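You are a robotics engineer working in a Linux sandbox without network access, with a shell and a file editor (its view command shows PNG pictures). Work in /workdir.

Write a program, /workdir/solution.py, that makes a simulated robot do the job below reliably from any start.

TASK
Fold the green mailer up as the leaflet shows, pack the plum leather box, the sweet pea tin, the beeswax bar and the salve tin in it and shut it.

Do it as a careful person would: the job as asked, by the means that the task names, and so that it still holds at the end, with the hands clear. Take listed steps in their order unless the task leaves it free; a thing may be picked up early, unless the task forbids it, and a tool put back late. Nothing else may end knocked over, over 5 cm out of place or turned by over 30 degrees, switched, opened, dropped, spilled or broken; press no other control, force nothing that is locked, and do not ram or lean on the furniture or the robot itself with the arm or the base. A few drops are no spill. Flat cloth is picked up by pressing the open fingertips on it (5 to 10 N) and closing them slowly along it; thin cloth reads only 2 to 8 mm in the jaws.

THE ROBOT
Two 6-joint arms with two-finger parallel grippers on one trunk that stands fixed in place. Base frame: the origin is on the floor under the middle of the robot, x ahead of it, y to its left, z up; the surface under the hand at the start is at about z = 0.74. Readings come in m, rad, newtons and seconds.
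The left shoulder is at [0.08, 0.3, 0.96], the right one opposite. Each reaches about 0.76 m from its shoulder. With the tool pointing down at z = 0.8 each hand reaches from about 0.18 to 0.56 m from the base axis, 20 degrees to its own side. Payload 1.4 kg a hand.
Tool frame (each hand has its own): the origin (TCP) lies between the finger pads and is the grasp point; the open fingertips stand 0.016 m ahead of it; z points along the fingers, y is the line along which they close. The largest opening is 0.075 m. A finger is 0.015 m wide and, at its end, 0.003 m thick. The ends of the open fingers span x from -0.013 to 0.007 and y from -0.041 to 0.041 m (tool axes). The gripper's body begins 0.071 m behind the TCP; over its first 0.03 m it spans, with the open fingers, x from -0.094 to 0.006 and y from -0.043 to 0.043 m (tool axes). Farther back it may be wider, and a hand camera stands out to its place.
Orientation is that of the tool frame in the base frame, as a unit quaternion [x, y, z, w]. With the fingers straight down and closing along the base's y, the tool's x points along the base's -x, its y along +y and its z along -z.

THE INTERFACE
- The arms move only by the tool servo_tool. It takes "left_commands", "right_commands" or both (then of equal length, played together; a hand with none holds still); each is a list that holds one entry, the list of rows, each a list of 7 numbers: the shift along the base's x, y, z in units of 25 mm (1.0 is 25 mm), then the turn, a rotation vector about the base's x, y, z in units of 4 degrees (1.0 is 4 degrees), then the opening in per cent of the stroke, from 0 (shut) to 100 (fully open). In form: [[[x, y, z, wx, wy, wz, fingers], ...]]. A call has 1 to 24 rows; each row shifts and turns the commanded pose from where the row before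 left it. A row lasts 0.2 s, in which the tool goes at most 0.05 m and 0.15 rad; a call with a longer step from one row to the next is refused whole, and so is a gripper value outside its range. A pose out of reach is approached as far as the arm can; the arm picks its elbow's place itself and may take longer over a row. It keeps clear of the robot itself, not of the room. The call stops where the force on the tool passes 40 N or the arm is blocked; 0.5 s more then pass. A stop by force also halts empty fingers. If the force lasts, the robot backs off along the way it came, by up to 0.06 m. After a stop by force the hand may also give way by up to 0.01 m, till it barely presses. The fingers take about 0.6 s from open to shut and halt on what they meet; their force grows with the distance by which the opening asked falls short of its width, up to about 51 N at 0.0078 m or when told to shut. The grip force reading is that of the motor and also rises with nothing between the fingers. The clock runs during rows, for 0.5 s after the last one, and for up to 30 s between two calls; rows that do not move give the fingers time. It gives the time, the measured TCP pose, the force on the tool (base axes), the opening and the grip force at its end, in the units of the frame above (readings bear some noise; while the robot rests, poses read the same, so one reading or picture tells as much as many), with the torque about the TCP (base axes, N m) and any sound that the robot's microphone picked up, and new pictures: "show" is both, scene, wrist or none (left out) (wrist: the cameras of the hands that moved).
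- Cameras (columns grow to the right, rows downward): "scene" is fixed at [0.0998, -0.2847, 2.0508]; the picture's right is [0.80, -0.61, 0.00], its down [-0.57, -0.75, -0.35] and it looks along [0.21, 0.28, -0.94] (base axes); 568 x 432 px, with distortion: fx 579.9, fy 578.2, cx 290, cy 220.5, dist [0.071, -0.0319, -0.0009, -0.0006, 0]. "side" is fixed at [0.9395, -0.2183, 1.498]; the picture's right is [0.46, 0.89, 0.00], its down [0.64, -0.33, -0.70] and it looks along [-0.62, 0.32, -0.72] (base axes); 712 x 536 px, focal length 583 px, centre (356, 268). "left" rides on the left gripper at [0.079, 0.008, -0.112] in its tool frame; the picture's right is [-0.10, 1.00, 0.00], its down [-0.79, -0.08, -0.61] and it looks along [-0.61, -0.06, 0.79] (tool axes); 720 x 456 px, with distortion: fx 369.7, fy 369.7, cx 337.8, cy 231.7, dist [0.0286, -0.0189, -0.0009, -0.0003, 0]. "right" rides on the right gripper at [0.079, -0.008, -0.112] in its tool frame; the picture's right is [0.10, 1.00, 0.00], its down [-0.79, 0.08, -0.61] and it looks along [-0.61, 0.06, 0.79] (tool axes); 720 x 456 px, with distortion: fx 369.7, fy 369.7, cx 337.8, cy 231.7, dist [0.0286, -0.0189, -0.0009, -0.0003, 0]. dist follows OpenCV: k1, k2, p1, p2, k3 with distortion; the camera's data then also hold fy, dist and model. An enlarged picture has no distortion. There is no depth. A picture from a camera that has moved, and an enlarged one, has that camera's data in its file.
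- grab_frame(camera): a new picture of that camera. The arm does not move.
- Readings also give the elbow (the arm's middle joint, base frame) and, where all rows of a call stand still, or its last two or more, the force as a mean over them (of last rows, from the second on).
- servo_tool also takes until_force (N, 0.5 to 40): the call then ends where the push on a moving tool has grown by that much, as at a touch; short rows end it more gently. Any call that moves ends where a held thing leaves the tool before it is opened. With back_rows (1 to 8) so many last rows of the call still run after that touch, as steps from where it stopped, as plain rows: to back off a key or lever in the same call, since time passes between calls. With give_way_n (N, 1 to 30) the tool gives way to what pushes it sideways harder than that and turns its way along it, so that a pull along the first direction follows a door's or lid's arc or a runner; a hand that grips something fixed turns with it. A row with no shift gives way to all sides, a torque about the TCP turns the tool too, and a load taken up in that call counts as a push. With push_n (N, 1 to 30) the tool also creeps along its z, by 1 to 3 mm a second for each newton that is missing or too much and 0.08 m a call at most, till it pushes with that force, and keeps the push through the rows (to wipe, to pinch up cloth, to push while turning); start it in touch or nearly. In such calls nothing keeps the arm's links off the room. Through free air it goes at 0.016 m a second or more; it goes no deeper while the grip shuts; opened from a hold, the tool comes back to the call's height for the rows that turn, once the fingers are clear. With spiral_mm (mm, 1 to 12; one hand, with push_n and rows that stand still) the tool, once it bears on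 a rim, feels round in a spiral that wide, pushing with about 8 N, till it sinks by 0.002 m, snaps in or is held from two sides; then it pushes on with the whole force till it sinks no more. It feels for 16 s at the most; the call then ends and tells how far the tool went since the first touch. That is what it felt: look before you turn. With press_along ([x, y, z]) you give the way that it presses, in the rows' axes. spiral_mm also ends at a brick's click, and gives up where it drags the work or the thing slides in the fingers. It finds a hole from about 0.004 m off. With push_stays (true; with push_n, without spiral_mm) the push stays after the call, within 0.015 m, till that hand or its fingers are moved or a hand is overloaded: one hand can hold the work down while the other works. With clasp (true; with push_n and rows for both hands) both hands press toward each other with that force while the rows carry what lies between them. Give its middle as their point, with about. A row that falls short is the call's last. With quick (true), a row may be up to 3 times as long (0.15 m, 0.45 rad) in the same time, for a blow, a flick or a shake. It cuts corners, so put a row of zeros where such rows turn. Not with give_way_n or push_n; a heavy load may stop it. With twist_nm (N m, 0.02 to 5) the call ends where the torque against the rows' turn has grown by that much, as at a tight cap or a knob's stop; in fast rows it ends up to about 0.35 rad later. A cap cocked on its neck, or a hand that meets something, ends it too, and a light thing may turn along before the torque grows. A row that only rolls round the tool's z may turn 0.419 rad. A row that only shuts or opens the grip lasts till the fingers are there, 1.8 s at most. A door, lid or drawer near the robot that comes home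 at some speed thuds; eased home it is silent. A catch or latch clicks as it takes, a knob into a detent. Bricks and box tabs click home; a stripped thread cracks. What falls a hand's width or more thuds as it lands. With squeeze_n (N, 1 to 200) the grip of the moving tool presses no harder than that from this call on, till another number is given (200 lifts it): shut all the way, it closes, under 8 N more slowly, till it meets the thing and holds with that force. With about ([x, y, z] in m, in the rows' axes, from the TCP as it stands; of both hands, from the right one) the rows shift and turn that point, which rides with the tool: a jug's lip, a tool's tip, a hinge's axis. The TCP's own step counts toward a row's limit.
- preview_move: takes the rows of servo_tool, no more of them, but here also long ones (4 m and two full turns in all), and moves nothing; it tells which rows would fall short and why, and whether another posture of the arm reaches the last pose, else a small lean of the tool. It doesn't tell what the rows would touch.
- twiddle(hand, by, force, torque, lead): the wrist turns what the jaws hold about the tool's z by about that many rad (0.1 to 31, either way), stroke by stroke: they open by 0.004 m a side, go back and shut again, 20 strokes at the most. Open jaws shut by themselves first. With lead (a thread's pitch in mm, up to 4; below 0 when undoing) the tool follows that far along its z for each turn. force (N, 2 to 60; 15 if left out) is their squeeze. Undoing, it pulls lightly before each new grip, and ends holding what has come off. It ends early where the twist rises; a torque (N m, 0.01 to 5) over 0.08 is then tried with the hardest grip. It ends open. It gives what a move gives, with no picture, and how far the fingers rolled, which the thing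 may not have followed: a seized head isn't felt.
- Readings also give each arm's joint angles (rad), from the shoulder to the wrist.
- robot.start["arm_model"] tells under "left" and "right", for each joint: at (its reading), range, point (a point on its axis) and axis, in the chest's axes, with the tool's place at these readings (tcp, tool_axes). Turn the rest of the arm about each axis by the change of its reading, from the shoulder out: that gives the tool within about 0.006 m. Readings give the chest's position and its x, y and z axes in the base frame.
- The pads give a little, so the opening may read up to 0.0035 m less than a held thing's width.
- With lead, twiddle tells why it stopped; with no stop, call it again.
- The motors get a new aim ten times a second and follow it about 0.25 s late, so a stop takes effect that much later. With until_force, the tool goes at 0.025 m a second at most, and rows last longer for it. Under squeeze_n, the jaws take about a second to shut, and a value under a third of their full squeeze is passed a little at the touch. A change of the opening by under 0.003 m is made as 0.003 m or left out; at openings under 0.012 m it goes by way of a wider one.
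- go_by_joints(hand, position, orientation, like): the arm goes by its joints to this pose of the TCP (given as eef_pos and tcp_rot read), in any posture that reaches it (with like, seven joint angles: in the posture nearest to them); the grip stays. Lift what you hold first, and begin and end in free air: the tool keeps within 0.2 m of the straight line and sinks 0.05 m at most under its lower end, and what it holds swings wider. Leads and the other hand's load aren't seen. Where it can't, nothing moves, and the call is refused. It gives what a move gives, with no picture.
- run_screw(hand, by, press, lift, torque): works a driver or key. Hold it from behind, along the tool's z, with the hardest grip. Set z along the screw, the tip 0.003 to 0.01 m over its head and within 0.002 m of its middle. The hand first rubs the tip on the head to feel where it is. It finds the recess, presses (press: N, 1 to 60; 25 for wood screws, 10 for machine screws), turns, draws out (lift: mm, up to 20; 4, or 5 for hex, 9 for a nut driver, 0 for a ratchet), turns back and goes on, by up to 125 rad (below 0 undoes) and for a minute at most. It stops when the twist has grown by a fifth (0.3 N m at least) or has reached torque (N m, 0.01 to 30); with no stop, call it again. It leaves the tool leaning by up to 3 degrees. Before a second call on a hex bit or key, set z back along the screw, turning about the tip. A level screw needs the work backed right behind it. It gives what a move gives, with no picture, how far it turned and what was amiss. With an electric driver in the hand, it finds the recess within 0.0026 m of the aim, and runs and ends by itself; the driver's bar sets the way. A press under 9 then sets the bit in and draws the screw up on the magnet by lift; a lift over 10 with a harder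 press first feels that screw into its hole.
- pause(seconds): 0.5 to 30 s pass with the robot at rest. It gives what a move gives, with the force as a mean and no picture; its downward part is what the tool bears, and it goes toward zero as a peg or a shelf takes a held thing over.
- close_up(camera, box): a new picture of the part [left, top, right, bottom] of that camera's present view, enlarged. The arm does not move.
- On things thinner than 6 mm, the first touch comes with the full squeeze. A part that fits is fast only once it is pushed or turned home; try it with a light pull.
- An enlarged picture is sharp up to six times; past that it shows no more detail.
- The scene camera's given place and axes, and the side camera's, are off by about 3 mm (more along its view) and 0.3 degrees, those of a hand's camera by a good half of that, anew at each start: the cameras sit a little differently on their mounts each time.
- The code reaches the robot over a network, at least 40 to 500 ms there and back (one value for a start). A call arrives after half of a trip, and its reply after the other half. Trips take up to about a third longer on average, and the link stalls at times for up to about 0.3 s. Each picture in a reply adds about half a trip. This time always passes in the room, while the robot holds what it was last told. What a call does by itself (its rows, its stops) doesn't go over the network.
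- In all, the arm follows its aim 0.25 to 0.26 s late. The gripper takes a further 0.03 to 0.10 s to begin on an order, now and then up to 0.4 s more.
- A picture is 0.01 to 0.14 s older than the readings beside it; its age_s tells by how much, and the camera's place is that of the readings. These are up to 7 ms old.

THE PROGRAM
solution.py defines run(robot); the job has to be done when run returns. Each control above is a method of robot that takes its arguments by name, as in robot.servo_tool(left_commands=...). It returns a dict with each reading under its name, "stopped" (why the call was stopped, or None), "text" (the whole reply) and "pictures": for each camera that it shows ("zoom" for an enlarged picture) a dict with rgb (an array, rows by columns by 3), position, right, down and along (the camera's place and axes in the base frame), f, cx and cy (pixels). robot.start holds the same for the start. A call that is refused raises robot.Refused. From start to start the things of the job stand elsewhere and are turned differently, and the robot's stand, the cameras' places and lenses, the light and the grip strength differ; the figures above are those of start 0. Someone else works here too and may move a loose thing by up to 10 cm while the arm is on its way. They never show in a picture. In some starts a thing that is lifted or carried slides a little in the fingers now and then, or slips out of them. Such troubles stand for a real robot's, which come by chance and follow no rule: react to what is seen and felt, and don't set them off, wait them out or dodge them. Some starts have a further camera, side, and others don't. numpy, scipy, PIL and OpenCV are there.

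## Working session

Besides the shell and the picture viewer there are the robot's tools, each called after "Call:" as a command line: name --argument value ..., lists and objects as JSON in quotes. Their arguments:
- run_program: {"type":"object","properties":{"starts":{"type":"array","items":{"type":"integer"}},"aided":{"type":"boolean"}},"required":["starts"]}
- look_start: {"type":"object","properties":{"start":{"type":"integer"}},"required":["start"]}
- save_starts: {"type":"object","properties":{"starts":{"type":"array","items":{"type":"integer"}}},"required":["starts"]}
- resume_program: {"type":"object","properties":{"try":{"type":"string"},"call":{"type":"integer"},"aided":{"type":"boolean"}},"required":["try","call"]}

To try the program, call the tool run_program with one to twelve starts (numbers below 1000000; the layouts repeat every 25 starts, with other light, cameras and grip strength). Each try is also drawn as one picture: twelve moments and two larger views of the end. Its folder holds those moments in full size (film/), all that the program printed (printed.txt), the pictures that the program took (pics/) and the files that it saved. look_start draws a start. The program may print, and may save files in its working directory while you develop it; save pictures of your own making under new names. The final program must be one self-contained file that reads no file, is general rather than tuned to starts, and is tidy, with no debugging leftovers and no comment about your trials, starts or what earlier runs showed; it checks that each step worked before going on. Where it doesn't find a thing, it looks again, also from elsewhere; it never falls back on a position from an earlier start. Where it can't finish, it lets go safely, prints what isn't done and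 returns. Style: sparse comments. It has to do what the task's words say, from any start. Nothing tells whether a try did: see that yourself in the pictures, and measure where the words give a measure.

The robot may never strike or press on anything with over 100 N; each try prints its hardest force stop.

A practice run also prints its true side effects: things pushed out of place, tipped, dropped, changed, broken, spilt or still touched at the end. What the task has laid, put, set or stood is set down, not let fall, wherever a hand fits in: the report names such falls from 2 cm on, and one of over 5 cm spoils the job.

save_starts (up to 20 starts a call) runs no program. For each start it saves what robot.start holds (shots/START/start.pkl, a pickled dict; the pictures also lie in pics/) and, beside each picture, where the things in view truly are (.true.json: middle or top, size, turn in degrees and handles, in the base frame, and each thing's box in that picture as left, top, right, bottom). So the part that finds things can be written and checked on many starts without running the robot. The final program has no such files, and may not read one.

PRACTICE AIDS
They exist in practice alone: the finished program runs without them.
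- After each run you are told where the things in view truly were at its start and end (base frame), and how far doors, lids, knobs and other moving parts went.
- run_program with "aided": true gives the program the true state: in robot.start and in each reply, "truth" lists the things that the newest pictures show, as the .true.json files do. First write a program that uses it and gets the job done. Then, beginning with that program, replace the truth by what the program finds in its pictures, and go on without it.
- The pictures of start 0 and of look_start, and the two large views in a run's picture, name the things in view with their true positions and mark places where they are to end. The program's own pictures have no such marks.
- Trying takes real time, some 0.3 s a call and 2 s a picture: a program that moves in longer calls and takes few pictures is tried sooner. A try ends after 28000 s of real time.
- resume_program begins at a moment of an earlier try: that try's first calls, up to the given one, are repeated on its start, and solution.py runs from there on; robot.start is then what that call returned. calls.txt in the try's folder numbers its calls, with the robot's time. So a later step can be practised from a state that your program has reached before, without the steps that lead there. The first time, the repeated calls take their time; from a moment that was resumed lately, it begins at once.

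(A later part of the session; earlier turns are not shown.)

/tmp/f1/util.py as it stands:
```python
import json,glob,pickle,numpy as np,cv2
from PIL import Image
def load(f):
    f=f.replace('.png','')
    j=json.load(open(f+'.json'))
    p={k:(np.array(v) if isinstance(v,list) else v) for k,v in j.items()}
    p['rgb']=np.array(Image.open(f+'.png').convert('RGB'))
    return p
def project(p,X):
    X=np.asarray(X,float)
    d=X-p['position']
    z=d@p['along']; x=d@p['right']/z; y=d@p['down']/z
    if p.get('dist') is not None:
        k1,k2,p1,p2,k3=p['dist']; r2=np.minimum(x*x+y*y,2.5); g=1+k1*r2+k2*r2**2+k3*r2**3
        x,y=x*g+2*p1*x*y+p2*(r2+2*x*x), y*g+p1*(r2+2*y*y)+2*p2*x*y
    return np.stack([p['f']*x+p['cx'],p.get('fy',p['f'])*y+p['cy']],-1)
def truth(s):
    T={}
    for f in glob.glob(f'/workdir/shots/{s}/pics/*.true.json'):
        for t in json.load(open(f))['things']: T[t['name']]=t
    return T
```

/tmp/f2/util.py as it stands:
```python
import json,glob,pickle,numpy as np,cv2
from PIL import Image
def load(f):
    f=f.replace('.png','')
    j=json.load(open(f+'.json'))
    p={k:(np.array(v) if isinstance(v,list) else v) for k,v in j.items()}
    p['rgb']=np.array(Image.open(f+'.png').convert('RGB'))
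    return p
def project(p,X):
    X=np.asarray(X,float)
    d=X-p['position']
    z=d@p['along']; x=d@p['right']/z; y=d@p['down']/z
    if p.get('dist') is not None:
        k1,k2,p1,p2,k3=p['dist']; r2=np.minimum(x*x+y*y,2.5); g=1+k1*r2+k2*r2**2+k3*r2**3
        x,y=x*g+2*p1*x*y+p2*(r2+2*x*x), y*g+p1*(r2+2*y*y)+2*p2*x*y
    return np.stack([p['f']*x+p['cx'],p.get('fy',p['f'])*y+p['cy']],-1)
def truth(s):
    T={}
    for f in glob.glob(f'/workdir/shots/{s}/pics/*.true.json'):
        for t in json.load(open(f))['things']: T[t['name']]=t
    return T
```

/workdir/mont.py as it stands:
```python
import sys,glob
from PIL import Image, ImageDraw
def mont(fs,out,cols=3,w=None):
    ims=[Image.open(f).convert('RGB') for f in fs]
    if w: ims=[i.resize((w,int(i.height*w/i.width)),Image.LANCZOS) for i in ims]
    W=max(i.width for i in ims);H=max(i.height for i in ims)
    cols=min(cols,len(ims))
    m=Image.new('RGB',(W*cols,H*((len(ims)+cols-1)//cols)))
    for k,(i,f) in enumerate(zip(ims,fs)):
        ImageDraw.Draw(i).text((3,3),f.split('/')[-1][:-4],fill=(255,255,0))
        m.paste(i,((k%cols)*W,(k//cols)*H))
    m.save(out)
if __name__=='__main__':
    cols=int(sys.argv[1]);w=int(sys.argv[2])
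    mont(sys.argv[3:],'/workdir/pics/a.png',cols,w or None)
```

```bash
cd /workdir; cat src/c_space.py
```

```text
def finger_balls():
    """Rows of x, y (outward from the pad), z and radius in mm."""
    balls = []
    for z, r, n in ((14.5, 1.5, 3), (8, 2, 3), (0, 2.4, 4), (-10, 3, 5), (-22, 5, 5), (-36, 8, 5), (-52, 11, 5), (-64, 12, 5)):
        slant = max(-94, -6 - (16 - z) * 88 / 73)
        for t in np.linspace(0, 1, n):
            thick = max(min(r, 3), r * (1 - 0.4 * t))
            balls.append((6 - r + t * (slant + 1.5 * thick - 6 + r), thick, z, thick))
    return balls


def tool_balls(hand, finger, rail):
    """Centres, radii and the jaw that carries each."""
    eye = np.array([90, 8 * SIDE[hand], -122])
    balls = [(x, jaw * y, z, r, jaw) for x, y, z, r in finger for jaw in (1, -1)]
    balls += [(*ball, 0) for ball in rail]
    balls += [(-44, 0, -115, 32, 0), (-44, 0, -140, 33, 0), (-44, 0, -170, 42, 0), (*eye, 20, 0)]
    balls += [(*(eye * (t, t, 1)), 10, 0) for t in (0, 0.22, 0.44, 0.66)]
    balls = np.array(balls, float)
    return balls[:, :3] / 1000, balls[:, 3] / 1000, balls[:, 4]


FINE = {hand: tool_balls(hand, finger_balls(),
                         [(x, y, -86, 15) for x in (-79, -56, -32, -9) for y in (-28, 0, 28)]
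                         + [(x, y, -78, 7) for x in (-87, -1) for y in (-36, 36)]) for hand in HANDS}
COARSE = {hand: tool_balls(hand, [(-3, 2, 4, 13), (-17, 5, -22, 24), (-14, 10, -55, 25), (-48, 9, -50, 24), (-81, 11, -64, 19)],
                           [(x, y, -85, 28) for x in (-74, -14) for y in (-23, 23)]) for hand in HANDS}
LINK_RADII = mm(41, 42, 41, 35, 35, 35, 52, 52, 46, 38, 38, 38)


def body(hand, q, gap, model):
    """Centres and radii of balls that cover the hand and the arm, for several sets of joint angles."""
    centres, radii, jaws = model[hand]
    centres = centres + np.outer(jaws * gap / 2, EY)
    T, points, axes = joint_frames(hand, np.reshape(q, (-1, 6)))
    _, shoulder, elbow, top, wrist, _ = points.transpose(1, 0, 2)
    knee = elbow + (top - elbow) * 0.29 + np.cross(top - elbow, axes[:, 1]) * 0.175
    links = [wrist + 0.063 * SIDE[hand] * axes[:, 4], (wrist + top) / 2] + [top + t * (knee - top) for t in (0, 0.24, 0.48, 0.72, 1)]
    links += [(knee + elbow) / 2] + [elbow + t * (shoulder - elbow) for t in (0, 0.25, 0.5, 0.75)]
    tool = centres @ T[:, :3, :3].transpose(0, 2, 1) + T[:, None, :3, 3]
    return np.concatenate([tool, np.stack(links, 1)], 1), np.r_[radii, LINK_RADII]


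def box_distance(X, T, half):
    beyond = np.abs(apply(inv(T), X)) - half
    return np.linalg.norm(np.maximum(beyond, 0), axis=-1) + np.minimum(beyond.max(-1), 0)


STAND = [(pose(p=(0.025, 0, 0.82)), mm(135, 440, 30)), (pose(p=(-0.1, 0, 1.2)), mm(40, 40, 400))]
MARGINS = np.r_[np.clip(0.14 * np.linalg.norm(FINE['left'][0] - TIP, axis=1) - 0.003, -0.002, 0.014), np.full(len(LINK_RADII), 0.016)]
ARM_MARGIN, STAND_MARGIN = 0.024, 0.016
TIGHT = 100


def stand_room(X, radii):
    return np.min([(box_distance(X[:, :-3], *box) - radii[:-3]).min(1) for box in STAND], 0)


def apart(left, right):
    (X, a), (Y, b) = left, right
    return (np.linalg.norm(X[:, :, None] - Y[:, None], axis=-1) - a[:, None] - b).min((1, 2))


def overlap(X, radii, others):
    flat, (centres, sizes) = X.reshape(-1, 3).astype(np.float32), (np.float32(part) for part in others)
    room = np.sqrt(np.abs((flat ** 2).sum(1) + (centres ** 2).sum(1)[:, None] - 2 * centres @ flat.T)) - sizes[:, None]
    return (radii - room.min(0).reshape(X.shape[:2])).max(1)


class Space:
    """What a hand keeps clear of: the table, panels, boxes, the robot's stand and the other arm.

    The arms keep apart both where they are and where their aims lead, as the robot's own check asks."""

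    def __init__(self, panels, boxes, cargo, arm=None, lead=None):
        self.panels, self.boxes, self.cargo, self.arm, self.lead = panels, boxes, cargo, arm, lead

    def beside(self, hand, T, gap, push=(0, 0, 0)):
        q = solve_joints(hand, T)
        arm, lead = ((X[0], radii) for X, radii in (body(hand, a, gap, COARSE) for a in (q, q + give(hand, q, push))))
        return Space(self.panels, self.boxes, self.cargo, arm, lead)

    def room(self, X, reach):
        room = X[:, 2] - TABLE_Z
        for T, half in self.boxes:
            near = np.flatnonzero(X[:, 2] < T[2, 3] + np.abs(T[2, :3]) @ half + reach)
            room[near] = np.minimum(room[near], box_distance(X[near], T, half))
        for name, T in self.panels.items():
            off = np.abs(X @ T[:3, 2] - T[:3, 3] @ T[:3, 2] - CARD / 2) - CARD / 2
            near = np.flatnonzero(off < reach)
            flat = (X[near] - T[:3, 3]) @ T[:3, :2]
            beyond = PANELS[name].beyond(flat)
            room[near] = np.minimum(room[near], np.hypot(np.maximum(beyond, 0), np.maximum(off[near], 0)))
        return room

    def pierced(self, hand, T, gap):
        """For sequences of tool poses: at which of them a finger has passed through a panel."""
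        centres, _, jaws = FINE[hand]
        X = (centres + np.outer(jaws * gap / 2, EY)) @ np.swapaxes(T[..., :3, :3], -1, -2) + T[..., None, :3, 3]
        hits = np.zeros(X.shape[:-1], bool)[..., 1:, :]
        for name, frame in self.panels.items():
            local = apply(inv(frame), X) - CARD / 2 * EZ
            before, after = local[..., :-1, :, :], local[..., 1:, :, :]
            over = before[..., 2] * after[..., 2] < 0
            before, after = before[over], after[over]
            flat = (before + (after - before) * before[:, 2:] / (before - after)[:, 2:])[:, :2]
            hits[over] |= PANELS[name].beyond(flat) < 0.002
        return np.cumsum(hits.any(-1), -1) > 0

    def cost(self, hand, T, gap, extra=0.0, push=(0, 0, 0)):
        """Roughly the square, in mm, of how much room is missing at each tool pose; over TIGHT is too little."""
        q = solve_joints(hand, T)
        cost = (np.maximum(0.16 - joint_room(q), 0) * 75) ** 2
        live = np.flatnonzero(cost < 400)
        cost[cost >= 400] = 1e4
        if not len(live):
            return cost
        places = [(q[live], self.arm)]
        if np.any(push) or self.arm and np.any(self.arm[0] != self.lead[0]):
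            lead = q[live] + give(hand, q[live], push)
            cost[live] += (np.maximum(0.06 - joint_room(lead), 0) * 100) ** 2
            places.append((lead, self.lead))
        lack = np.zeros(len(live))
        for angles, other in places:
            X, radii = body(hand, angles, gap, COARSE)
            lack = np.maximum(lack, STAND_MARGIN - stand_room(X, radii))
            if other:
                lack = np.maximum(lack, overlap(X, radii, other) + ARM_MARGIN + extra)
        cost[live] += (800 * lack) ** 2
        live = live[cost[live] < 400]
        X, radii = body(hand, q[live], gap, FINE)
        reach = np.tile(radii + MARGINS + extra, len(live))
        lack = 1000 * np.maximum(reach - self.room(X.reshape(-1, 3), reach), 0).reshape(X.shape[:2])
        cost[live] += 0.7 * lack.max(1, initial=0) ** 2 + 0.15 * (lack ** 2).sum(1)
        if hand in self.cargo and len(live):
            X = self.cargo[hand] @ T[live, :3, :3].transpose(0, 2, 1) + T[live, None, :3, 3]
            room = self.room(X.reshape(-1, 3), 0.014 + extra).reshape(X.shape[:2]).min(1)
            cost[live] += (1000 * np.maximum(0.014 + extra - room, 0)) ** 2
        return cost


def orientations():
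    k = np.arange(190) + 0.5
    tilt, bearing = np.arccos(1 - 1.1 * k / len(k)), k * np.pi * (3 - 5 ** 0.5)
    leans = Rot.from_rotvec(np.c_[np.cos(bearing), np.sin(bearing), 0 * k] * tilt[:, None]).as_matrix()
    return np.array([lean @ rot(EZ, roll) @ DOWN for lean in leans for roll in rad(np.arange(0, 360, 15))])


ORIENTATIONS = orientations()
JITTER = Rot.from_rotvec(np.r_[[[0, 0, 0]], np.random.default_rng(0).normal(0, rad(4), (120, 3))]).as_matrix()


class Station:
    """A moment of a stroke: place(R) gives the tool poses for orientations R, and what each costs."""

    def __init__(self, space, gap=0.0, push=(0, 0, 0), place=None):
        self.place, self.space, self.gap, self.push = place, space, gap, push


def steer(hand, stations):
    """Tool poses through the stations that keep the most room and turn little, and the worst cost among them."""
    options = [ORIENTATIONS] * len(stations)
    for _ in range(3):
        layers, total = [], None
        for station, R in zip(stations, options):
            T, wish = station.place(R)
            T, wish = T[wish < 200], wish[wish < 200]
            cost = station.space.cost(hand, T, station.gap, push=station.push)
            keep = np.flatnonzero(cost < 400)
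            if not len(keep):
                return None, np.inf
            T, cost, own = T[keep], cost[keep], (cost + wish)[keep]
            came = None
            if layers:
                now, last = (np.float32(deg(solve_joints(hand, poses))) for poses in (T, layers[-1][0]))
                turn = (now ** 2).sum(1)[:, None] + (last ** 2).sum(1) - 2 * now @ last.T
                through = total.astype(np.float32) + 0.02 * turn + 2 * np.maximum(turn - 26 ** 2, 0)
                came = through.argmin(1)
                own = own + through[np.arange(len(came)), came]
            layers.append((T, cost, came))
            total = own
        k, path, worst = total.argmin(), [], 0
        for T, cost, came in layers[::-1]:
            path.insert(0, T[k])
            worst = max(worst, cost[k])
            k = None if came is None else came[k]
        options = [JITTER @ T[:3, :3] for T in path]
    if np.abs(np.diff(solve_joints(hand, np.array(path)), axis=0)).max() > rad(32):
        worst = max(worst, 2 * TIGHT)
    return path, worst


def choose(hand, strokes, stations, wish):
    """The best of several whole strokes (stroke, station, 4, 4), and its worst cost."""
    worst, total = np.zeros(len(strokes)), np.array(wish, float)
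    for k, station in enumerate(stations):
        live = np.flatnonzero(worst < 400)
        cost = station.space.cost(hand, strokes[live, k], station.gap, push=station.push)
        worst[live] = np.maximum(worst[live], cost)
        total[live] += cost / len(stations)
    best = np.argmin(total + worst)
    return best, worst[best]


def joint_line(hand, A, B, step=0.02):
    a, b = solve_joints(hand, A), solve_joints(hand, B)
    shift, turn = distance(A, B)
    n = int(np.ceil(max(shift, 0.22 * turn, 0.2 * np.abs(a - b).max(), step) / step))
    return joint_frames(hand, a + np.arange(1, n + 1)[:, None] / n * (b - a))[0]


def route(hand, A, B, gaps, space, extra, tries):
    """A way between two tool poses that is clear for both openings of the jaws, as a list of poses, or None."""
    random = np.random.default_rng(1)
    cramped = {gap: 10 + 1.3 * space.cost(hand, np.array([A, B]), gap, extra) for gap in gaps}

    def clear(T):
        fade = np.clip(1.3 - np.linalg.norm(T[:, None, :3, 3] - [A[:3, 3], B[:3, 3]], axis=2) / 0.03, 0, 1)
        return all(np.all(space.cost(hand, T, gap, extra) < np.maximum((fade * ends).max(1), 20)) for gap, ends in cramped.items())

    def leg(C, D):
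        line = np.concatenate([[C], joint_line(hand, C, D, 0.008)])
        return clear(line[::5]) and not any(space.pierced(hand, line, gap).any() for gap in gaps) and clear(line)

    def exits(T):
        ways = (EZ, -T[:3, 2], unit(EZ / 2 - T[:3, 2]), unit(EZ + SIDE[hand] * EY), SIDE[hand] * EY, unit(EZ - EX))
        places = [shifted(T, length * way) for length in (0.04, 0.08, 0.13) for way in ways]
        return [T] + [C for C in places if clear(C[None]) and leg(T, C)]

    if leg(A, B):
        return list(joint_line(hand, A, B))
    starts, ends = exits(A), exits(B)
    ways = [(C, D) for C in starts for D in ends]
    ways.sort(key=lambda way: sum(distance(*pair)[0] for pair in zip((A, *way), (*way, B))))
    ways = ways[1:40]
    for k in range(tries):
        C, D = starts[random.integers(len(starts))], ends[random.integers(len(ends))]
        via = between(C, D, random.uniform(0.2, 0.8))
        spread = 0.03 + 0.0008 * k
        via = pose(rot(random.normal(0, 4 * spread, 3), 1) @ via[:3, :3],
                   via[:3, 3] + spread * (random.normal(0, 1, 3) + EZ + SIDE[hand] * EY / 2))
        if clear(via[None]):
            ways.append((C, via, D))
    for way in ways:
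        if all(leg(C, D) for C, D in zip(way, way[1:])):
            return [T for C, D in zip((A, *way), (*way, B)) if C is not D for T in joint_line(hand, C, D)]
    return None
```

```bash
cd /workdir; python3 mont.py 2 700 runs/042_start22/pics/060_left.png runs/042_start22/film/06_114s.png runs/042_start22/film/07_150s.png runs/042_start22/pics/066_zoom.png
```

```text
(no output)
```

View /workdir/pics/a.png

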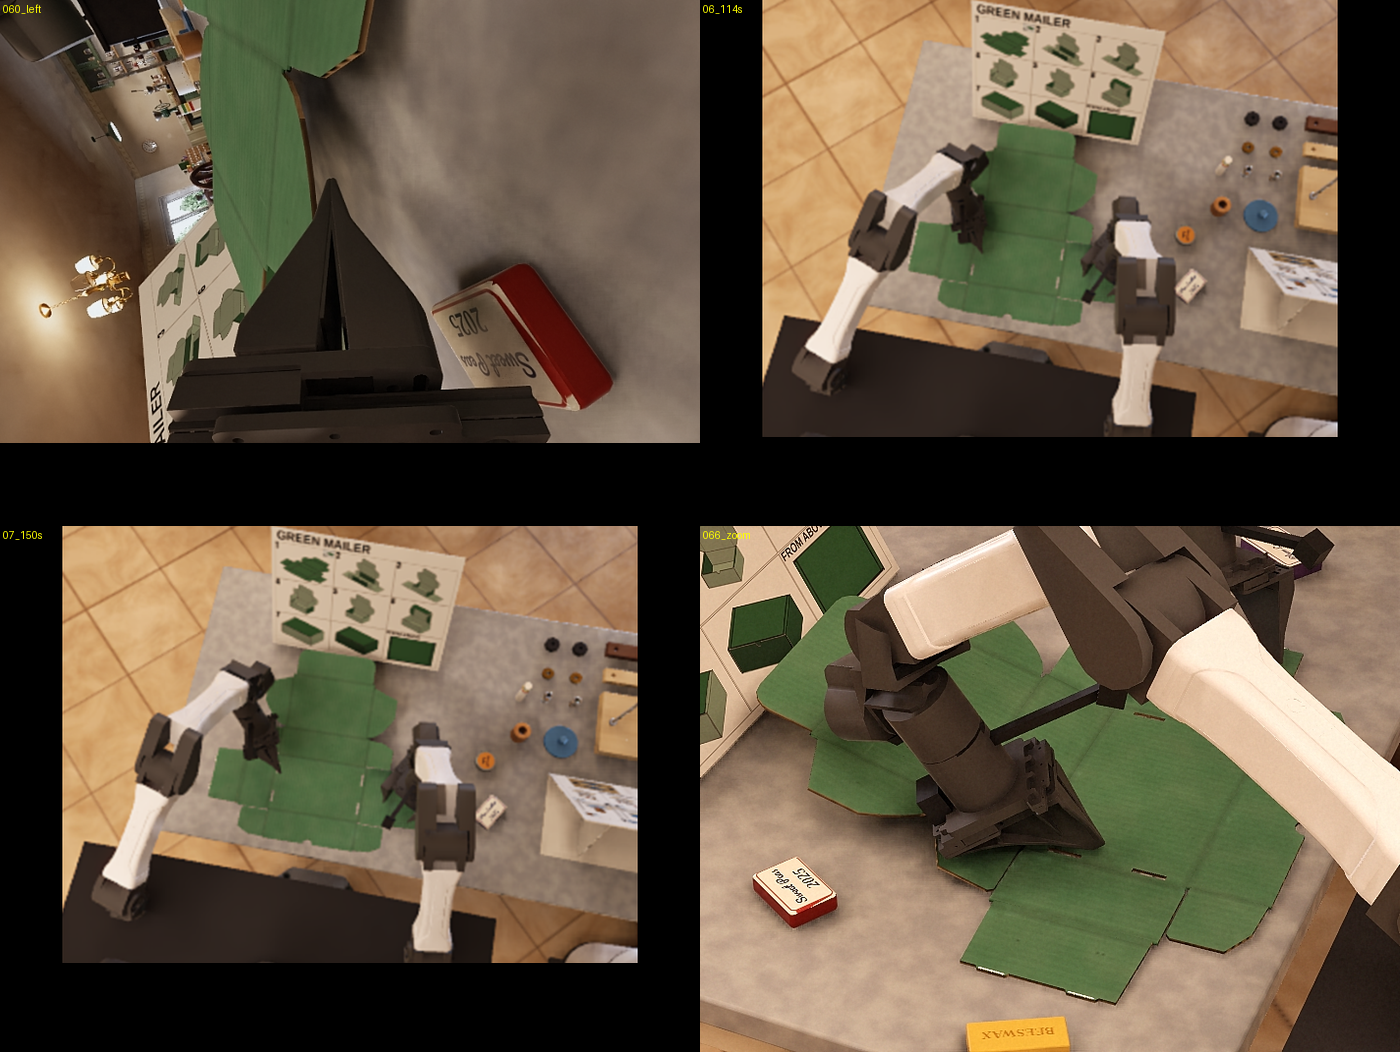

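```bash
cd /workdir; cat dry.py; cat t1b.py | head -30; for r in 030 034 035 036 041; do ls -d runs/${r}_*; done; grep -n "back:2[0-9]" runs/030_*/log.txt | head
```

```text
"""kinematic dry run of the job"""
import sys,glob,pickle,json,time,io,os
os.environ['OMP_NUM_THREADS']=os.environ['OPENBLAS_NUM_THREADS']='1'
from util import load,truth,Image
for _f in sorted(glob.glob('/workdir/src/[a-w]_*.py')): exec(compile(open(_f).read(),_f,'exec'))
exec(compile(open('/workdir/src/x_base.py').read().replace("open('log.txt', 'w')","sys.stdout"),'x_base','exec'))
_d=open('/workdir/dev.py').read(); exec(_d[_d.index('def true_M'):])
VERB=[0]
def log(*a):
    if VERB[0]: print(*a)
class Fake:
    class Refused(Exception): pass
    def __init__(s,st): s.start=pickle.load(open(f'/workdir/shots/{st}/start.pkl','rb'))
class Dry(X):
    noise=0; width=.04; hist=()
    def move(s,paths,step=.025,turn=.11,rest=0,**k):
        P={h:spread(s.arms[h].aim,p,step,turn) for h,p in paths.items()}
        s.t+=.2*(np.ceil(max(l for l,_ in P.values()))+rest+1)+.8
        for h,(l,at) in P.items():
            a=s.arms[h]; was=a.aim.gap; a.aim=at(1); a.path=s.belief.joints(h,a.aim.T); a.push=a.aim.push; a.q=a.wanted=a.path-slack(loads(h,a.path,a.push),a.way); a.sent=joint_frames(h,a.q)[0]
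            a.gap=a.aim.gap or (a.gap if was==0 else {SQUEEZE:.06,CARRY:s.width,35:.009,40:.002}.get(k.get('squeeze_n'),0))
            if k.get('squeeze_n')==6: s.clicks+=2; a.gap=.009
    def look(s,cameras=None,folds=()):
        s.t+=.4
        if s.noise and cameras is None: s.belief.x[s.belief.at['place']]+=s.rng.normal(0,s.noise,3)*(1,1,6)
        for name, T in s.packed.items(): s.things[name] = s.belief.M @ T, ITEMS[name].half
        return [],np.array([50.,50.])
    def carry(s,plan,name): s.width=plan.width; super().carry(plan,name)
    def report(s): pass
    def refind(s,*a): pass
    def watch_for_items(s,*a): pass
    def check_contents(s): s.arrange(PARKED); s.checked=True
    def settle(s,*a,**k): pass
    def checkpoint(s,n): pass
    def let_go(s):
        if s.grip in('front','ears') and not s.belief.locked and not s.handing: put(s,front=43)
        super().let_go()
    handing=False
    def hold(s,*a):
        s.handing=True; super().hold(*a); s.handing=False
    def announce(s,what):
        log('STEP',what,round(s.t),s.belief['place']*(1,1,57.3),f'cpu {time.process_time():.0f}')
        s.hist+=(what,)
        if what==s.until: raise SystemExit
    until=None
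    def trouble(s,f):
        s.hist+=('!! '+repr(f),); log(traceback.format_exc()[-600:] if not isinstance(f,Failure) else repr(f))
def mk(st=None,P=None,seed=0,**ang):
    w=Dry(Fake(16 if st is None else st)); M=true_M(st) if P is None else pose(rot(EZ,rad(P[2])),(P[0],P[1],.74))
    w.belief.set('place',(*M[:2,3],heading(M)),.001); w.rng=np.random.default_rng(seed)
    w.home=M[:3,3]; w.edge=w.outline()[:,0].min()-.015
    if st is not None:
        for n,t in truth(st).items():
            if n in ITEM_NAMES: w.things[n]=pose(rot(EZ,rad(t['yaw'])),t['centre']),np.array(t['size'])/2
    w.move({h:[PARKED[h]] for h in HANDS}); put(w,**ang); return w
def put(w,**ang):
    for k,v in ang.items(): w.belief.set(LONG.get(k,k),rad(v),.01)
def ck(f):
    return Dry.restore(None,f)
def pic(w,views=((180,50),(-90,25),(-35,30)),hands=None,state=None,size=.7,text=''):
    H=hands or [(h,a.aim.T,a.aim.gap) for h,a in w.arms.items()]
    return [draw(w.belief.poses(state),H,w.M[:3,3]+.08*EZ,az=az+deg(heading(w.M)),el=el,size=size,boxes=list(w.things.values()),text=text) for az,el in views]
if __name__=='__main__':
    VERB[0]=int(sys.argv[2]) if len(sys.argv)>2 else 0
    for st in eval(sys.argv[1]):
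        w=mk(st); w.noise=float(sys.argv[3]) if len(sys.argv)>3 else 0; c=time.process_time()
        if len(w.things)<4: print(st,'missing',set(ITEMS)-set(w.things)); w.packed={n:pose(p=ITEMS[n].place+.011*EZ) for n in ITEMS if n not in w.things}; w.things.update({n:(pose(p=(2,0,0)),ITEMS[n].half) for n in w.packed})
        so=sys.stdout
        r=w.work()
        print(st,r,f't={w.t:.0f} cpu={time.process_time()-c:.0f}',[h for k,h in enumerate(w.hist) if h.startswith(('!!','move')) or h in w.hist[:k]],flush=True)
from dry import *
VERB[0]=1
class Seeing(Dry):
    refind=X.refind; watch_for_items=X.watch_for_items; check_contents=X.check_contents
    def call(s,control,camera=None,**k):
        p=s.robot.start['pictures'][camera]
        return {'pictures':{camera:p,'zoom':p}}
    def look(s,cameras=None,folds=()):
        return [s.grab('scene')],np.array([50.,50.])
st=int(sys.argv[1])
w=Seeing(Fake(st)); w.rng=None
for n,t in truth(st).items(): w.true[n]=t
w.tries['find the mailer']=1
c=time.process_time(); w.survey(); print('cpu',time.process_time()-c, w.things.keys(), w.home, w.edge)
for n in w.things:
    try: w.refind(n,'left')
    except Failure as e: print(e); break
w.watch_for_items(np.array([.35,.27,.74]))
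if len(w.things)==4: w.check_contents()
w.holding=None; w.recover(Failure('x'))
print(w.plan_press('left'))
runs/030_start16
runs/034_start22
runs/035_start22
runs/036_start22
runs/041_start22
```

```bash
cd /workdir; ls runs | tr '\n' ' '; for f in runs/030_start16/log.txt runs/031_start*/log.txt; do echo == $f; cut -c1-200 $f | grep -n -B3 -A10 "back:2[0-9]" | sed -n 1,45p; done 2>/dev/null | head -90
```

```text
003_start3 004_start2 005_start2 006_start2 007_start5 008_start2 009_start2 010_start2 011_start2 012_start2 013_start2 014_start2 015_start2 016_start2 017_start2 018_start2 019_start2 020_start2 020_start3 020_start5 020_start9 021_start16 021_start2 021_start3 022_start16 022_start2 022_start3 023_start16 023_start3 023_start5 023_start8 024_start16 024_start5 025_start16 025_start5 026_start16 026_start2 026_start22 027_start16 027_start2 027_start22 028_start16 028_start2 028_start22 028_start5 029_start16 029_start2 029_start22 029_start5 030_start16 031_start2 031_start22 031_start5 032_start22 033_start22 034_start22 035_start22 036_start22 037_start22 038_start22 039_start22 040_start22 041_start22 042_start0 042_start1 042_start13 042_start16 042_start17 042_start20 042_start22 042_start23 042_start3 042_start5 042_start7 042_start8 == runs/030_start16/log.txt
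== runs/031_start2/log.txt
41-36 62s l [90, 134, 20] e[-4, 1, -1] F[-6, 1, 5] g60  
42-37 63s l [96, 133, 24] e[2, 0, 3] F[-4, 1, 4] g75  
43-38 65s l [60, 133, 69] e[-2, 0, -1] F[3, -1, -2] g75  
44:   LOOK [1004, 920] 42 65s dM [0.7, -3.6] 0.0  Lbe:16 back:25
45-CHECKPOINT backhoist 42 t=65.3 23:05:42 cpu 6
46-   plan left 48 2 53.6 [ -22. -194.   18.]
47-   steer right 77.0052438960856
48-43 77s l [171, 148, 26] e[-14, 9, -5] F[-9, -4, 2] g0 r [-30, -234, 71] e[-6, -42, 38] F[-4, -2, 0] g70  
49-44 80s l [182, 137, 32] e[-3, -1, -4] F[-3, 0, 1] g0 r [-27, -192, 30] e[-2, 0, -3] F[-4, -2, 1] g70  
50-45 81s r [-26, -191, 10] e[-1, 1, -2] F[0, 0, 2] g70  
51-46 84s r [-26, -190, 4] e[-1, 2, 1] F[-3, -2, 22] g70  
52:   LOOK [129, 112] 47 84s dM [0.5, -2.9] -0.1  Lbe:16 back:25
53-48 86s l [196, 114, 32] e[-2, 2, -4] F[8, 4, -4] g0  
54-49 92s l [11, 72, 69] e[-9, 4, 37] F[-5, 2, 6] g0  
55-50 94s l [8, 73, 49] e[-12, 3, 18] F[-1, 4, 26] g0  
56-   MID 51 94s dM [0.5, -2.9] -0.1  Lbe:-16(16) Lwing:1(-0) Rbe:-15(0) Rfe:1 back:145(25) lid:5(0)
57-52 100s l [124, 117, 102] e[-3, 1, -7] F[5, 2, -3] g0  
58-   LOOK [765, 694] 56 100s dM [0.8, -3.0] -0.2  Lbe:-3 Lwing:1 Rbe:-8 Rfe:1 back:76 lid:1
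59-CHECKPOINT back 56 t=99.7 23:08:34 cpu 11
60-   plan left 15 11 30.5 [ -23. -193.   18.]
61-   plan right 0 0 34.7 [-22. 194.  18.]
62-57 107s r [-27, -191, 32] e[-1, 0, 0] F[0, 0, -2] g70  
== runs/031_start22/log.txt
41-36 68s r [89, -133, 18] e[-4, 0, -3] F[-4, -1, 4] g60  
42-37 69s r [96, -132, 22] e[2, 1, 1] F[-3, -1, 3] g75  
43-38 72s r [62, -133, 69] e[-1, 0, -1] F[3, 2, -2] g75  
44:   LOOK [1001, 900] 42 72s dM [-1.5, -2.3] -0.4  Rbe:18 back:25 front:1
45-CHECKPOINT backhoist 42 t=71.5 23:06:17 cpu 6
46-   steer left 65.5369001126076
47-   plan right 40 0 53.6 [-22. 194.  18.]
48-43 84s l [-30, 204, 50] e[-5, 11, 17] F[-5, 2, 1] g70 r [161, -147, 46] e[0, -1, 8] F[2, -2, 1] g0  
49-44 86s l [-26, 193, 31] e[-1, 1, -2] F[-4, 2, 1] g70 r [159, -145, 34] e[-2, 2, -5] F[-3, 1, 2] g0  
50-45 87s l [-25, 193, 9] e[0, 1, -3] F[1, 1, 2] g70  
51-46 90s l [-26, 192, 5] e[0, 0, 3] F[-2, 2, 22] g70  
52:   LOOK [137, 120] 47 90s dM [-1.2, -2.5] 0.6  Rbe:18 back:25? front:1?
53-48 94s r [198, -113, 35] e[2, -1, -5] F[3, -1, 0] g0  
54-49 100s r [11, -72, 67] e[-8, -4, 36] F[-6, -2, 4] g0  
55-50 102s r [10, -72, 49] e[-10, -2, 18] F[-2, -3, 25] g0  
56-   MID 51 102s dM [-1.2, -2.5] 0.6  Lbe:-14(0) Lfe:1 Rbe:-14(18) Rwing:1(-1) back:144(25) front:1? lid:5(-0)
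57-52 106s r [129, -125, 116] e[-1, -1, -1] F[8, -1, -2] g0  
58-   LOOK [842, 784] 56 106s dM [-0.9, -1.1] 0.4  Lbe:-8 Lfe:1 Rbe:-2 Rwing:1 back:77 front:1? lid:1
59-CHECKPOINT back 56 t=106.5 23:09:16 cpu 10
60-   plan left 1 0 34.1 [ -22. -194.   18.]
61-57 114s l [-24, 194, 33] e[-1, 0, 0] F[-2, 0, -2] g70  
62-58 121s l [114, 104, 112] e[0, -1, 2] F[-7, 0, 0] g0 r [-25, -192, 30] e[0, 1, -3] F[-3, -1, 1] g70  
== runs/031_start5/log.txt
43-38 59s l [90, 133, 20] e[-3, 1, -2] F[-6, 3, 3] g60  
44-39 60s l [96, 132, 23] e[2, 0, 2] F[-4, 2, 2] g75  
45-40 62s l [62, 141, 68] e[0, 1, -2] F[4, -2, -1] g75  
46:   LOOK [1036, 930] 44 62s dM [0.2, 1.3] 0.6  Lbe:17 back:24 lid:-1
47-CHECKPOINT backhoist 44 t=61.8 23:05:29 cpu 6
48-   plan left 35 0 53.6 [ -22. -194.   18.]
49-   steer right 124.85865271069068
50-45 72s l [203, 146, 38] e[3, 6, -4] F[-11, -1, 2] g0 r [-57, -209, 84] e[-33, -16, 52] F[-5, 1, 0] g70  
51-46 75s l [202, 137, 45] e[3, -1, 0] F[2, 0, 1] g0 r [-26, -191, 32] e[-1, 1, -1] F[-6, 1, 1] g70  
52-47 76s r [-26, -192, 10] e[-1, 0, -2] F[-2, 1, 1] g70  
53-48 79s r [-26, -190, 5] e[0, 1, 2] F[-1, 1, 22] g70  
54:   LOOK [68, 62] 49 79s dM [-0.7, 1.3] 0.7  Lbe:17 Lwing:1 back:24 lid:-1
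55-50 81s l [196, 115, 30] e[-1, 3, -5] F[-2, 2, 3] g0  
56-51 86s l [17, 69, 66] e[-3, 1, 34] F[-7, 3, 4] g0  
57-52 88s l [16, 70, 48] e[-4, 0, 16] F[0, 2, 24] g0  
58-   MID 53 88s dM [-0.7, 1.3] 0.7  Lbe:-9(17) Lwing:1 Rbe:-9(0) Rfe:1 back:142(23) lid:4(-1)
59-54 93s l [142, 80, 105] e[-3, -2, -4] F[9, 0, -3] g0  
60-   LOOK [801, 752] 58 93s dM [0.2, 1.3] 0.0  Lbe:-2 Lwing:1 Rbe:-4 Rfe:1 back:72 lid:1
61-CHECKPOINT back 58 t=93.1 23:08:13 cpu 11
62-   plan left 3 0 37.2 [ -22. -194.   18.]
63-   plan right 26 0 41.2 [-22. 194.  18.]
64-59 100s l [116, 107, 97] e[0, 1, -1] F[-4, -1, 1] g0  
```

```bash
cd /workdir; for s in 20 23 3; do echo == $s; grep -v "^   spot\|^   seek\|^   plan" runs/042_start$s/log.txt | cut -c1-200 | grep -A14 "STEP.*fold the back wall 1"; done; for s in 0 1 5 7 8 13 16 17; do echo == $s; grep -v "^   spot\|^   seek\|^   plan" runs/042_start$s/log.txt | cut -c1-200 | grep -B1 -A10 "STEP.*fold the back wall 1" | grep -v "CHECK" | sed -n '1p;6,11p'; done
```

```text
== 20
STEP 3 fold the back wall 1 place [ 0.386 -0.011  2.616] None None
CHECKPOINT 03 44 t=63.3 07:28:04 cpu 16
45 76s l [-28, 193, 31] e[-3, 1, -1] F[-4, 0, 1] g71 r [174, -163, 42] e[-2, 1, -3] F[-5, 2, 2] g0  
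46 77s l [-27, 193, 9] e[-2, 1, -2] F[1, 0, 1] g71  
47 80s l [-29, 192, 5] e[-3, 0, 2] F[-2, 1, 21] g71  
   LOOK [114, 89] 48 80s dM [-4.0, -2.9] 0.5  Lbe:15 back:22? front:1?
49 82s r [195, -130, 30] e[2, -2, -1] F[-5, 0, 3] g0  
50 88s r [11, -74, 92] e[-9, -6, 61] F[0, 0, 2] g0  
51 90s r [14, -80, 9] e[-6, -9, -21] F[0, -2, 17] g0  
   MID 52 90s dM [-4.1, -3.9] 0.5  Lbe:15 Rinner:-1 Router:1 Rtop:-1 Rwing:1 back:16(21) front:1?
53 94s r [126, -132, 111] e[0, -1, -1] F[-8, 2, 2] g0  
   LOOK [850, 789] 57 94s dM [-3.7, -3.1] 0.3  Lbe:15 Rinner:-1 Router:1 Rtop:-1 Rwing:1 back:16? front:1? lid:-0?
STEP 4 fold the back wall 2 place [ 0.387 -0.012  2.702] left None
CHECKPOINT 04 57 t=94.1 07:30:21 cpu 24
58 108s l [-26, 193, 34] e[-1, 0, 1] F[-1, 0, -2] g71  
== 23
STEP 4 fold the back wall 1 place [ 0.395  0.033 -2.422] None None
CHECKPOINT 04 56 t=98.8 07:31:10 cpu 20
57 115s l [-29, 190, 32] e[-4, -2, -1] F[-6, 0, 0] g70 r [185, -146, 41] e[7, -3, 9] F[-8, 2, 3] g0  
58 117s l [-28, 193, 32] e[-2, 1, -1] F[-6, 1, 1] g70 r [189, -144, 45] e[11, -1, 12] F[-7, 3, 4] g0  
59 118s l [-25, 193, 11] e[0, 1, -1] F[0, 0, 0] g70  
60 121s l [-25, 191, 6] e[0, -1, 3] F[0, 0, 23] g70  
   LOOK [86, 77] 61 121s dM [7.7, 1.0] 2.3  Lbe:18 Lfe:1 Rwing:1(-1) back:21? front:1? tuck:-1?
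62 123s r [205, -141, 40] e[13, -13, 7] F[-9, -3, 4] g0  
63 128s r [14, -72, 52] e[-7, -3, 18] F[2, -1, 0] g0  
64 130s r [-2, -87, 8] e[-23, -16, -25] F[3, 1, 17] g0  
   MID 65 130s dM [8.7, 1.1] 2.3  Lbe:18 Lfe:1 back:21? front:1? tuck:-1?
66 135s r [128, -133, 126] e[2, -3, 4] F[-8, 2, 1] g0  
   LOOK [998, 886] 70 135s dM [1.9, -1.4] -0.4  Lbe:18 Lfe:1 Rwing:-1 back:21?(18) front:1? tuck:-1?
STEP 5 fold the back wall 2 place [0.402 0.035 0.406] left None
CHECKPOINT 05 70 t=135.2 07:33:51 cpu 31
== 3
STEP 3 fold the back wall 1 place [ 0.382  0.051 -0.441] None None
CHECKPOINT 03 41 t=75.6 07:29:51 cpu 20
42 90s l [-27, 192, 32] e[-2, 0, -1] F[-4, -1, 0] g70 r [177, -164, 44] e[-1, 1, -3] F[-9, 2, 2] g0  
43 91s l [-25, 192, 11] e[0, 0, -1] F[1, -1, 2] g70  
44 94s l [-25, 191, 7] e[0, -1, 4] F[-2, 0, 24] g70  
   LOOK [115, 104] 45 94s dM [-6.9, -0.3] 0.4  Lbe:16 back:21? front:1?
46 97s r [192, -131, 29] e[0, -3, -3] F[-9, 0, 3] g0  
47 102s r [3, -77, 22] e[-18, -7, -11] F[4, 1, -4] g0  
48 104s r [0, -89, 7] e[-22, -18, -25] F[4, -2, 19] g0  
   MID 49 104s dM [-6.9, -0.3] 0.4  Lbe:17 Lfe:1 Rfe:1 back:20 front:1?
50 109s r [131, -133, 122] e[-1, -3, 0] F[-8, 2, 1] g0  
   LOOK [795, 651] 54 109s dM [-7.5, 0.3] 0.4  Lbe:17 Lfe:1 Rfe:1? Rwing:1 back:20?(16) front:1? lid:-1
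STEP 4 fold the back wall 2 place [ 0.383  0.051 -0.351] left None
CHECKPOINT 04 54 t=109.0 07:32:05 cpu 29
55 121s r [201, -159, 13] e[1, 1, -1] F[-7, -1, 2] g0  
== 0
   LOOK [1016, 905] 41 73s dM [-1.5, 2.0] 0.4  Lbe:18 Lfe:1(46) Ltop:1 back:21
   LOOK [109, 99] 45 91s dM [-1.4, 2.1] 0.3  Lbe:18 Lfe:1(46) back:21?
46 94s r [198, -132, 10] e[-1, -4, -3] F[-8, -2, 2] g0  
47 99s r [14, -74, 40] e[-5, -5, 8] F[-9, -4, 1] g0  
48 101s r [15, -85, 10] e[-6, -14, -20] F[-3, -3, 17] g0  
   MID 49 101s dM [-1.4, 2.1] 0.3  Lbe:18 Lfe:1(46) Rfe:1 back:18(20)
50 105s r [123, -133, 119] e[-1, -2, 4] F[5, 0, -2] g0  
== 1
   LOOK [921, 812] 56 102s dM [2.5, -3.3] -0.3  Lbe:20 back:22 front:1
   LOOK [121, 110] 60 119s dM [2.8, -3.6] -0.4  Lbe:20 back:22? front:1?
61 122s r [190, -129, 30] e[-2, -1, -2] F[8, -3, -4] g0  
62 127s r [12, -75, 33] e[-8, -5, 2] F[-2, -1, 2] g0  
63 129s r [18, -85, 10] e[-3, -14, -21] F[4, 0, 18] g0  
   MID 64 129s dM [2.8, -3.6] -0.4  Lbe:20 Lfe:1 Rfe:1 back:17(21) front:1?
65 133s r [124, -133, 112] e[-1, -2, -3] F[-8, 3, 3] g0  
== 5
   LOOK [892, 819] 42 70s dM [-1.3, 1.0] 0.1  Rbe:18(20) back:22 front:1
   LOOK [95, 78] 46 84s dM [-1.5, 1.1] 0.2  Rbe:18(20) back:22? front:1?
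47 86s l [194, 129, 34] e[2, 1, 0] F[-5, 0, 2] g0  
48 92s l [8, 76, 31] e[-11, 6, 0] F[-8, 2, 1] g0  
49 93s l [11, 86, 10] e[-9, 15, -20] F[-4, 2, 17] g0  
   MID 50 93s dM [-1.5, 1.1] 0.2  Linner:-1 Louter:1 Ltop:-1 Lwing:1 Rbe:18(20) back:16(21) front:1?
51 98s l [126, 132, 119] e[1, 2, -3] F[2, 1, 2] g0  
== 7
   LOOK [885, 772] 42 68s dM [-5.1, -5.3] 0.1  Rbe:16 back:22
   LOOK [156, 35] 46 87s dM [-5.4, -5.4] -0.1  Rbe:16 back:22?
   LOOK [903, 677] 50 87s dM [-5.0, -5.4] 0.1  Rbe:16 back:22?
51 90s l [177, 127, 24] e[2, -1, -6] F[-3, 0, 1] g0  
52 96s l [6, 82, 12] e[-14, 11, -19] F[-10, 2, 9] g0  
53 97s l [5, 83, 10] e[-14, 12, -20] F[-7, 3, 18] g0  
   MID 54 97s dM [-5.0, -5.4] 0.1  Lbe:-1 Rbe:16 Rfe:1 back:16(22)
== 8
   LOOK [1000, 923] 55 86s dM [-1.3, 1.9] 0.3  Rbe:19 back:21 front:1
   LOOK [120, 103] 59 99s dM [-1.3, 1.5] 0.4  Rbe:19 back:21? front:1?
60 102s l [194, 132, 27] e[0, 4, -2] F[-9, 1, 2] g0  
61 107s l [43, 92, 126] e[23, 28, 91] F[7, 0, -2] g0  
62 110s l [12, 85, 8] e[-9, 13, -22] F[5, -1, 16] g0  
   MID 63 110s dM [-1.3, 1.5] 0.4  Lfe:1 Louter:1 Rbe:19 Rfe:1 back:16(21) front:1?
64 115s l [122, 133, 112] e[-2, 2, -3] F[-8, -3, 2] g0  
== 13
   LOOK [967, 885] 56 117s dM [-2.4, 1.0] 0.4  Rbe:20 Rfe:1 back:23 front:1
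   LOOK [138, 126] 60 139s dM [-2.5, 0.8] 0.5  Rbe:20 Rfe:1 back:23? front:1?
61 143s l [175, 130, 27] e[-1, 2, -3] F[-10, 1, 2] g0  
62 148s l [13, 74, 56] e[-6, 5, 24] F[-8, 3, 1] g0  
63 150s l [11, 83, 11] e[-9, 12, -20] F[-2, 2, 17] g0  
   MID 64 150s dM [-2.5, 0.8] 0.5  Lbe:-1 Linner:-1 Louter:1 Ltop:-1 Rbe:20 back:17(22) front:1?
65 156s l [117, 132, 106] e[0, 2, -1] F[-8, -2, 2] g0  
== 16
   LOOK [1100, 1015] 67 115s dM [0.1, 1.8] 0.1  Lbe:19 back:21
71 137s r [-26, -191, 4] e[0, 1, 1] F[-1, -1, 23] g70  
   LOOK [118, 108] 72 137s dM [0.4, 2.0] -0.0  Lbe:19 back:21?
73 139s l [180, 130, 23] e[3, 2, -1] F[-4, 0, 2] g0  
74 145s l [16, 73, 42] e[-4, 4, 11] F[-7, 3, 1] g0  
75 146s l [18, 80, 9] e[-2, 9, -21] F[6, -1, 16] g0  
   MID 76 146s dM [-4.6, 3.2] 1.0  Lbe:16(19) Rbe:1 Rfe:1 back:14(21)
== 17
   LOOK [806, 724] 42 74s dM [1.5, -2.2] 0.5  Lbe:17 Lfe:1 back:21 front:1
46 94s l [-26, 190, 4] e[-1, -1, 1] F[1, -1, 21] g69  
   LOOK [131, 100] 47 94s dM [4.3, -0.3] 2.3  Lbe:17 Lfe:1 Rwing:1 back:21? front:1?
48 96s r [190, -128, 31] e[-2, 0, -1] F[-9, 2, 2] g0  
49 102s r [13, -73, 44] e[-7, -3, 12] F[-7, -2, 1] g0  
50 103s r [13, -81, 9] e[-7, -10, -21] F[6, 1, 16] g0  
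   MID 51 103s dM [4.3, -0.3] 2.3  Lbe:17 Lfe:1 Rfe:1 Rwing:1 back:17(20) front:1?
```

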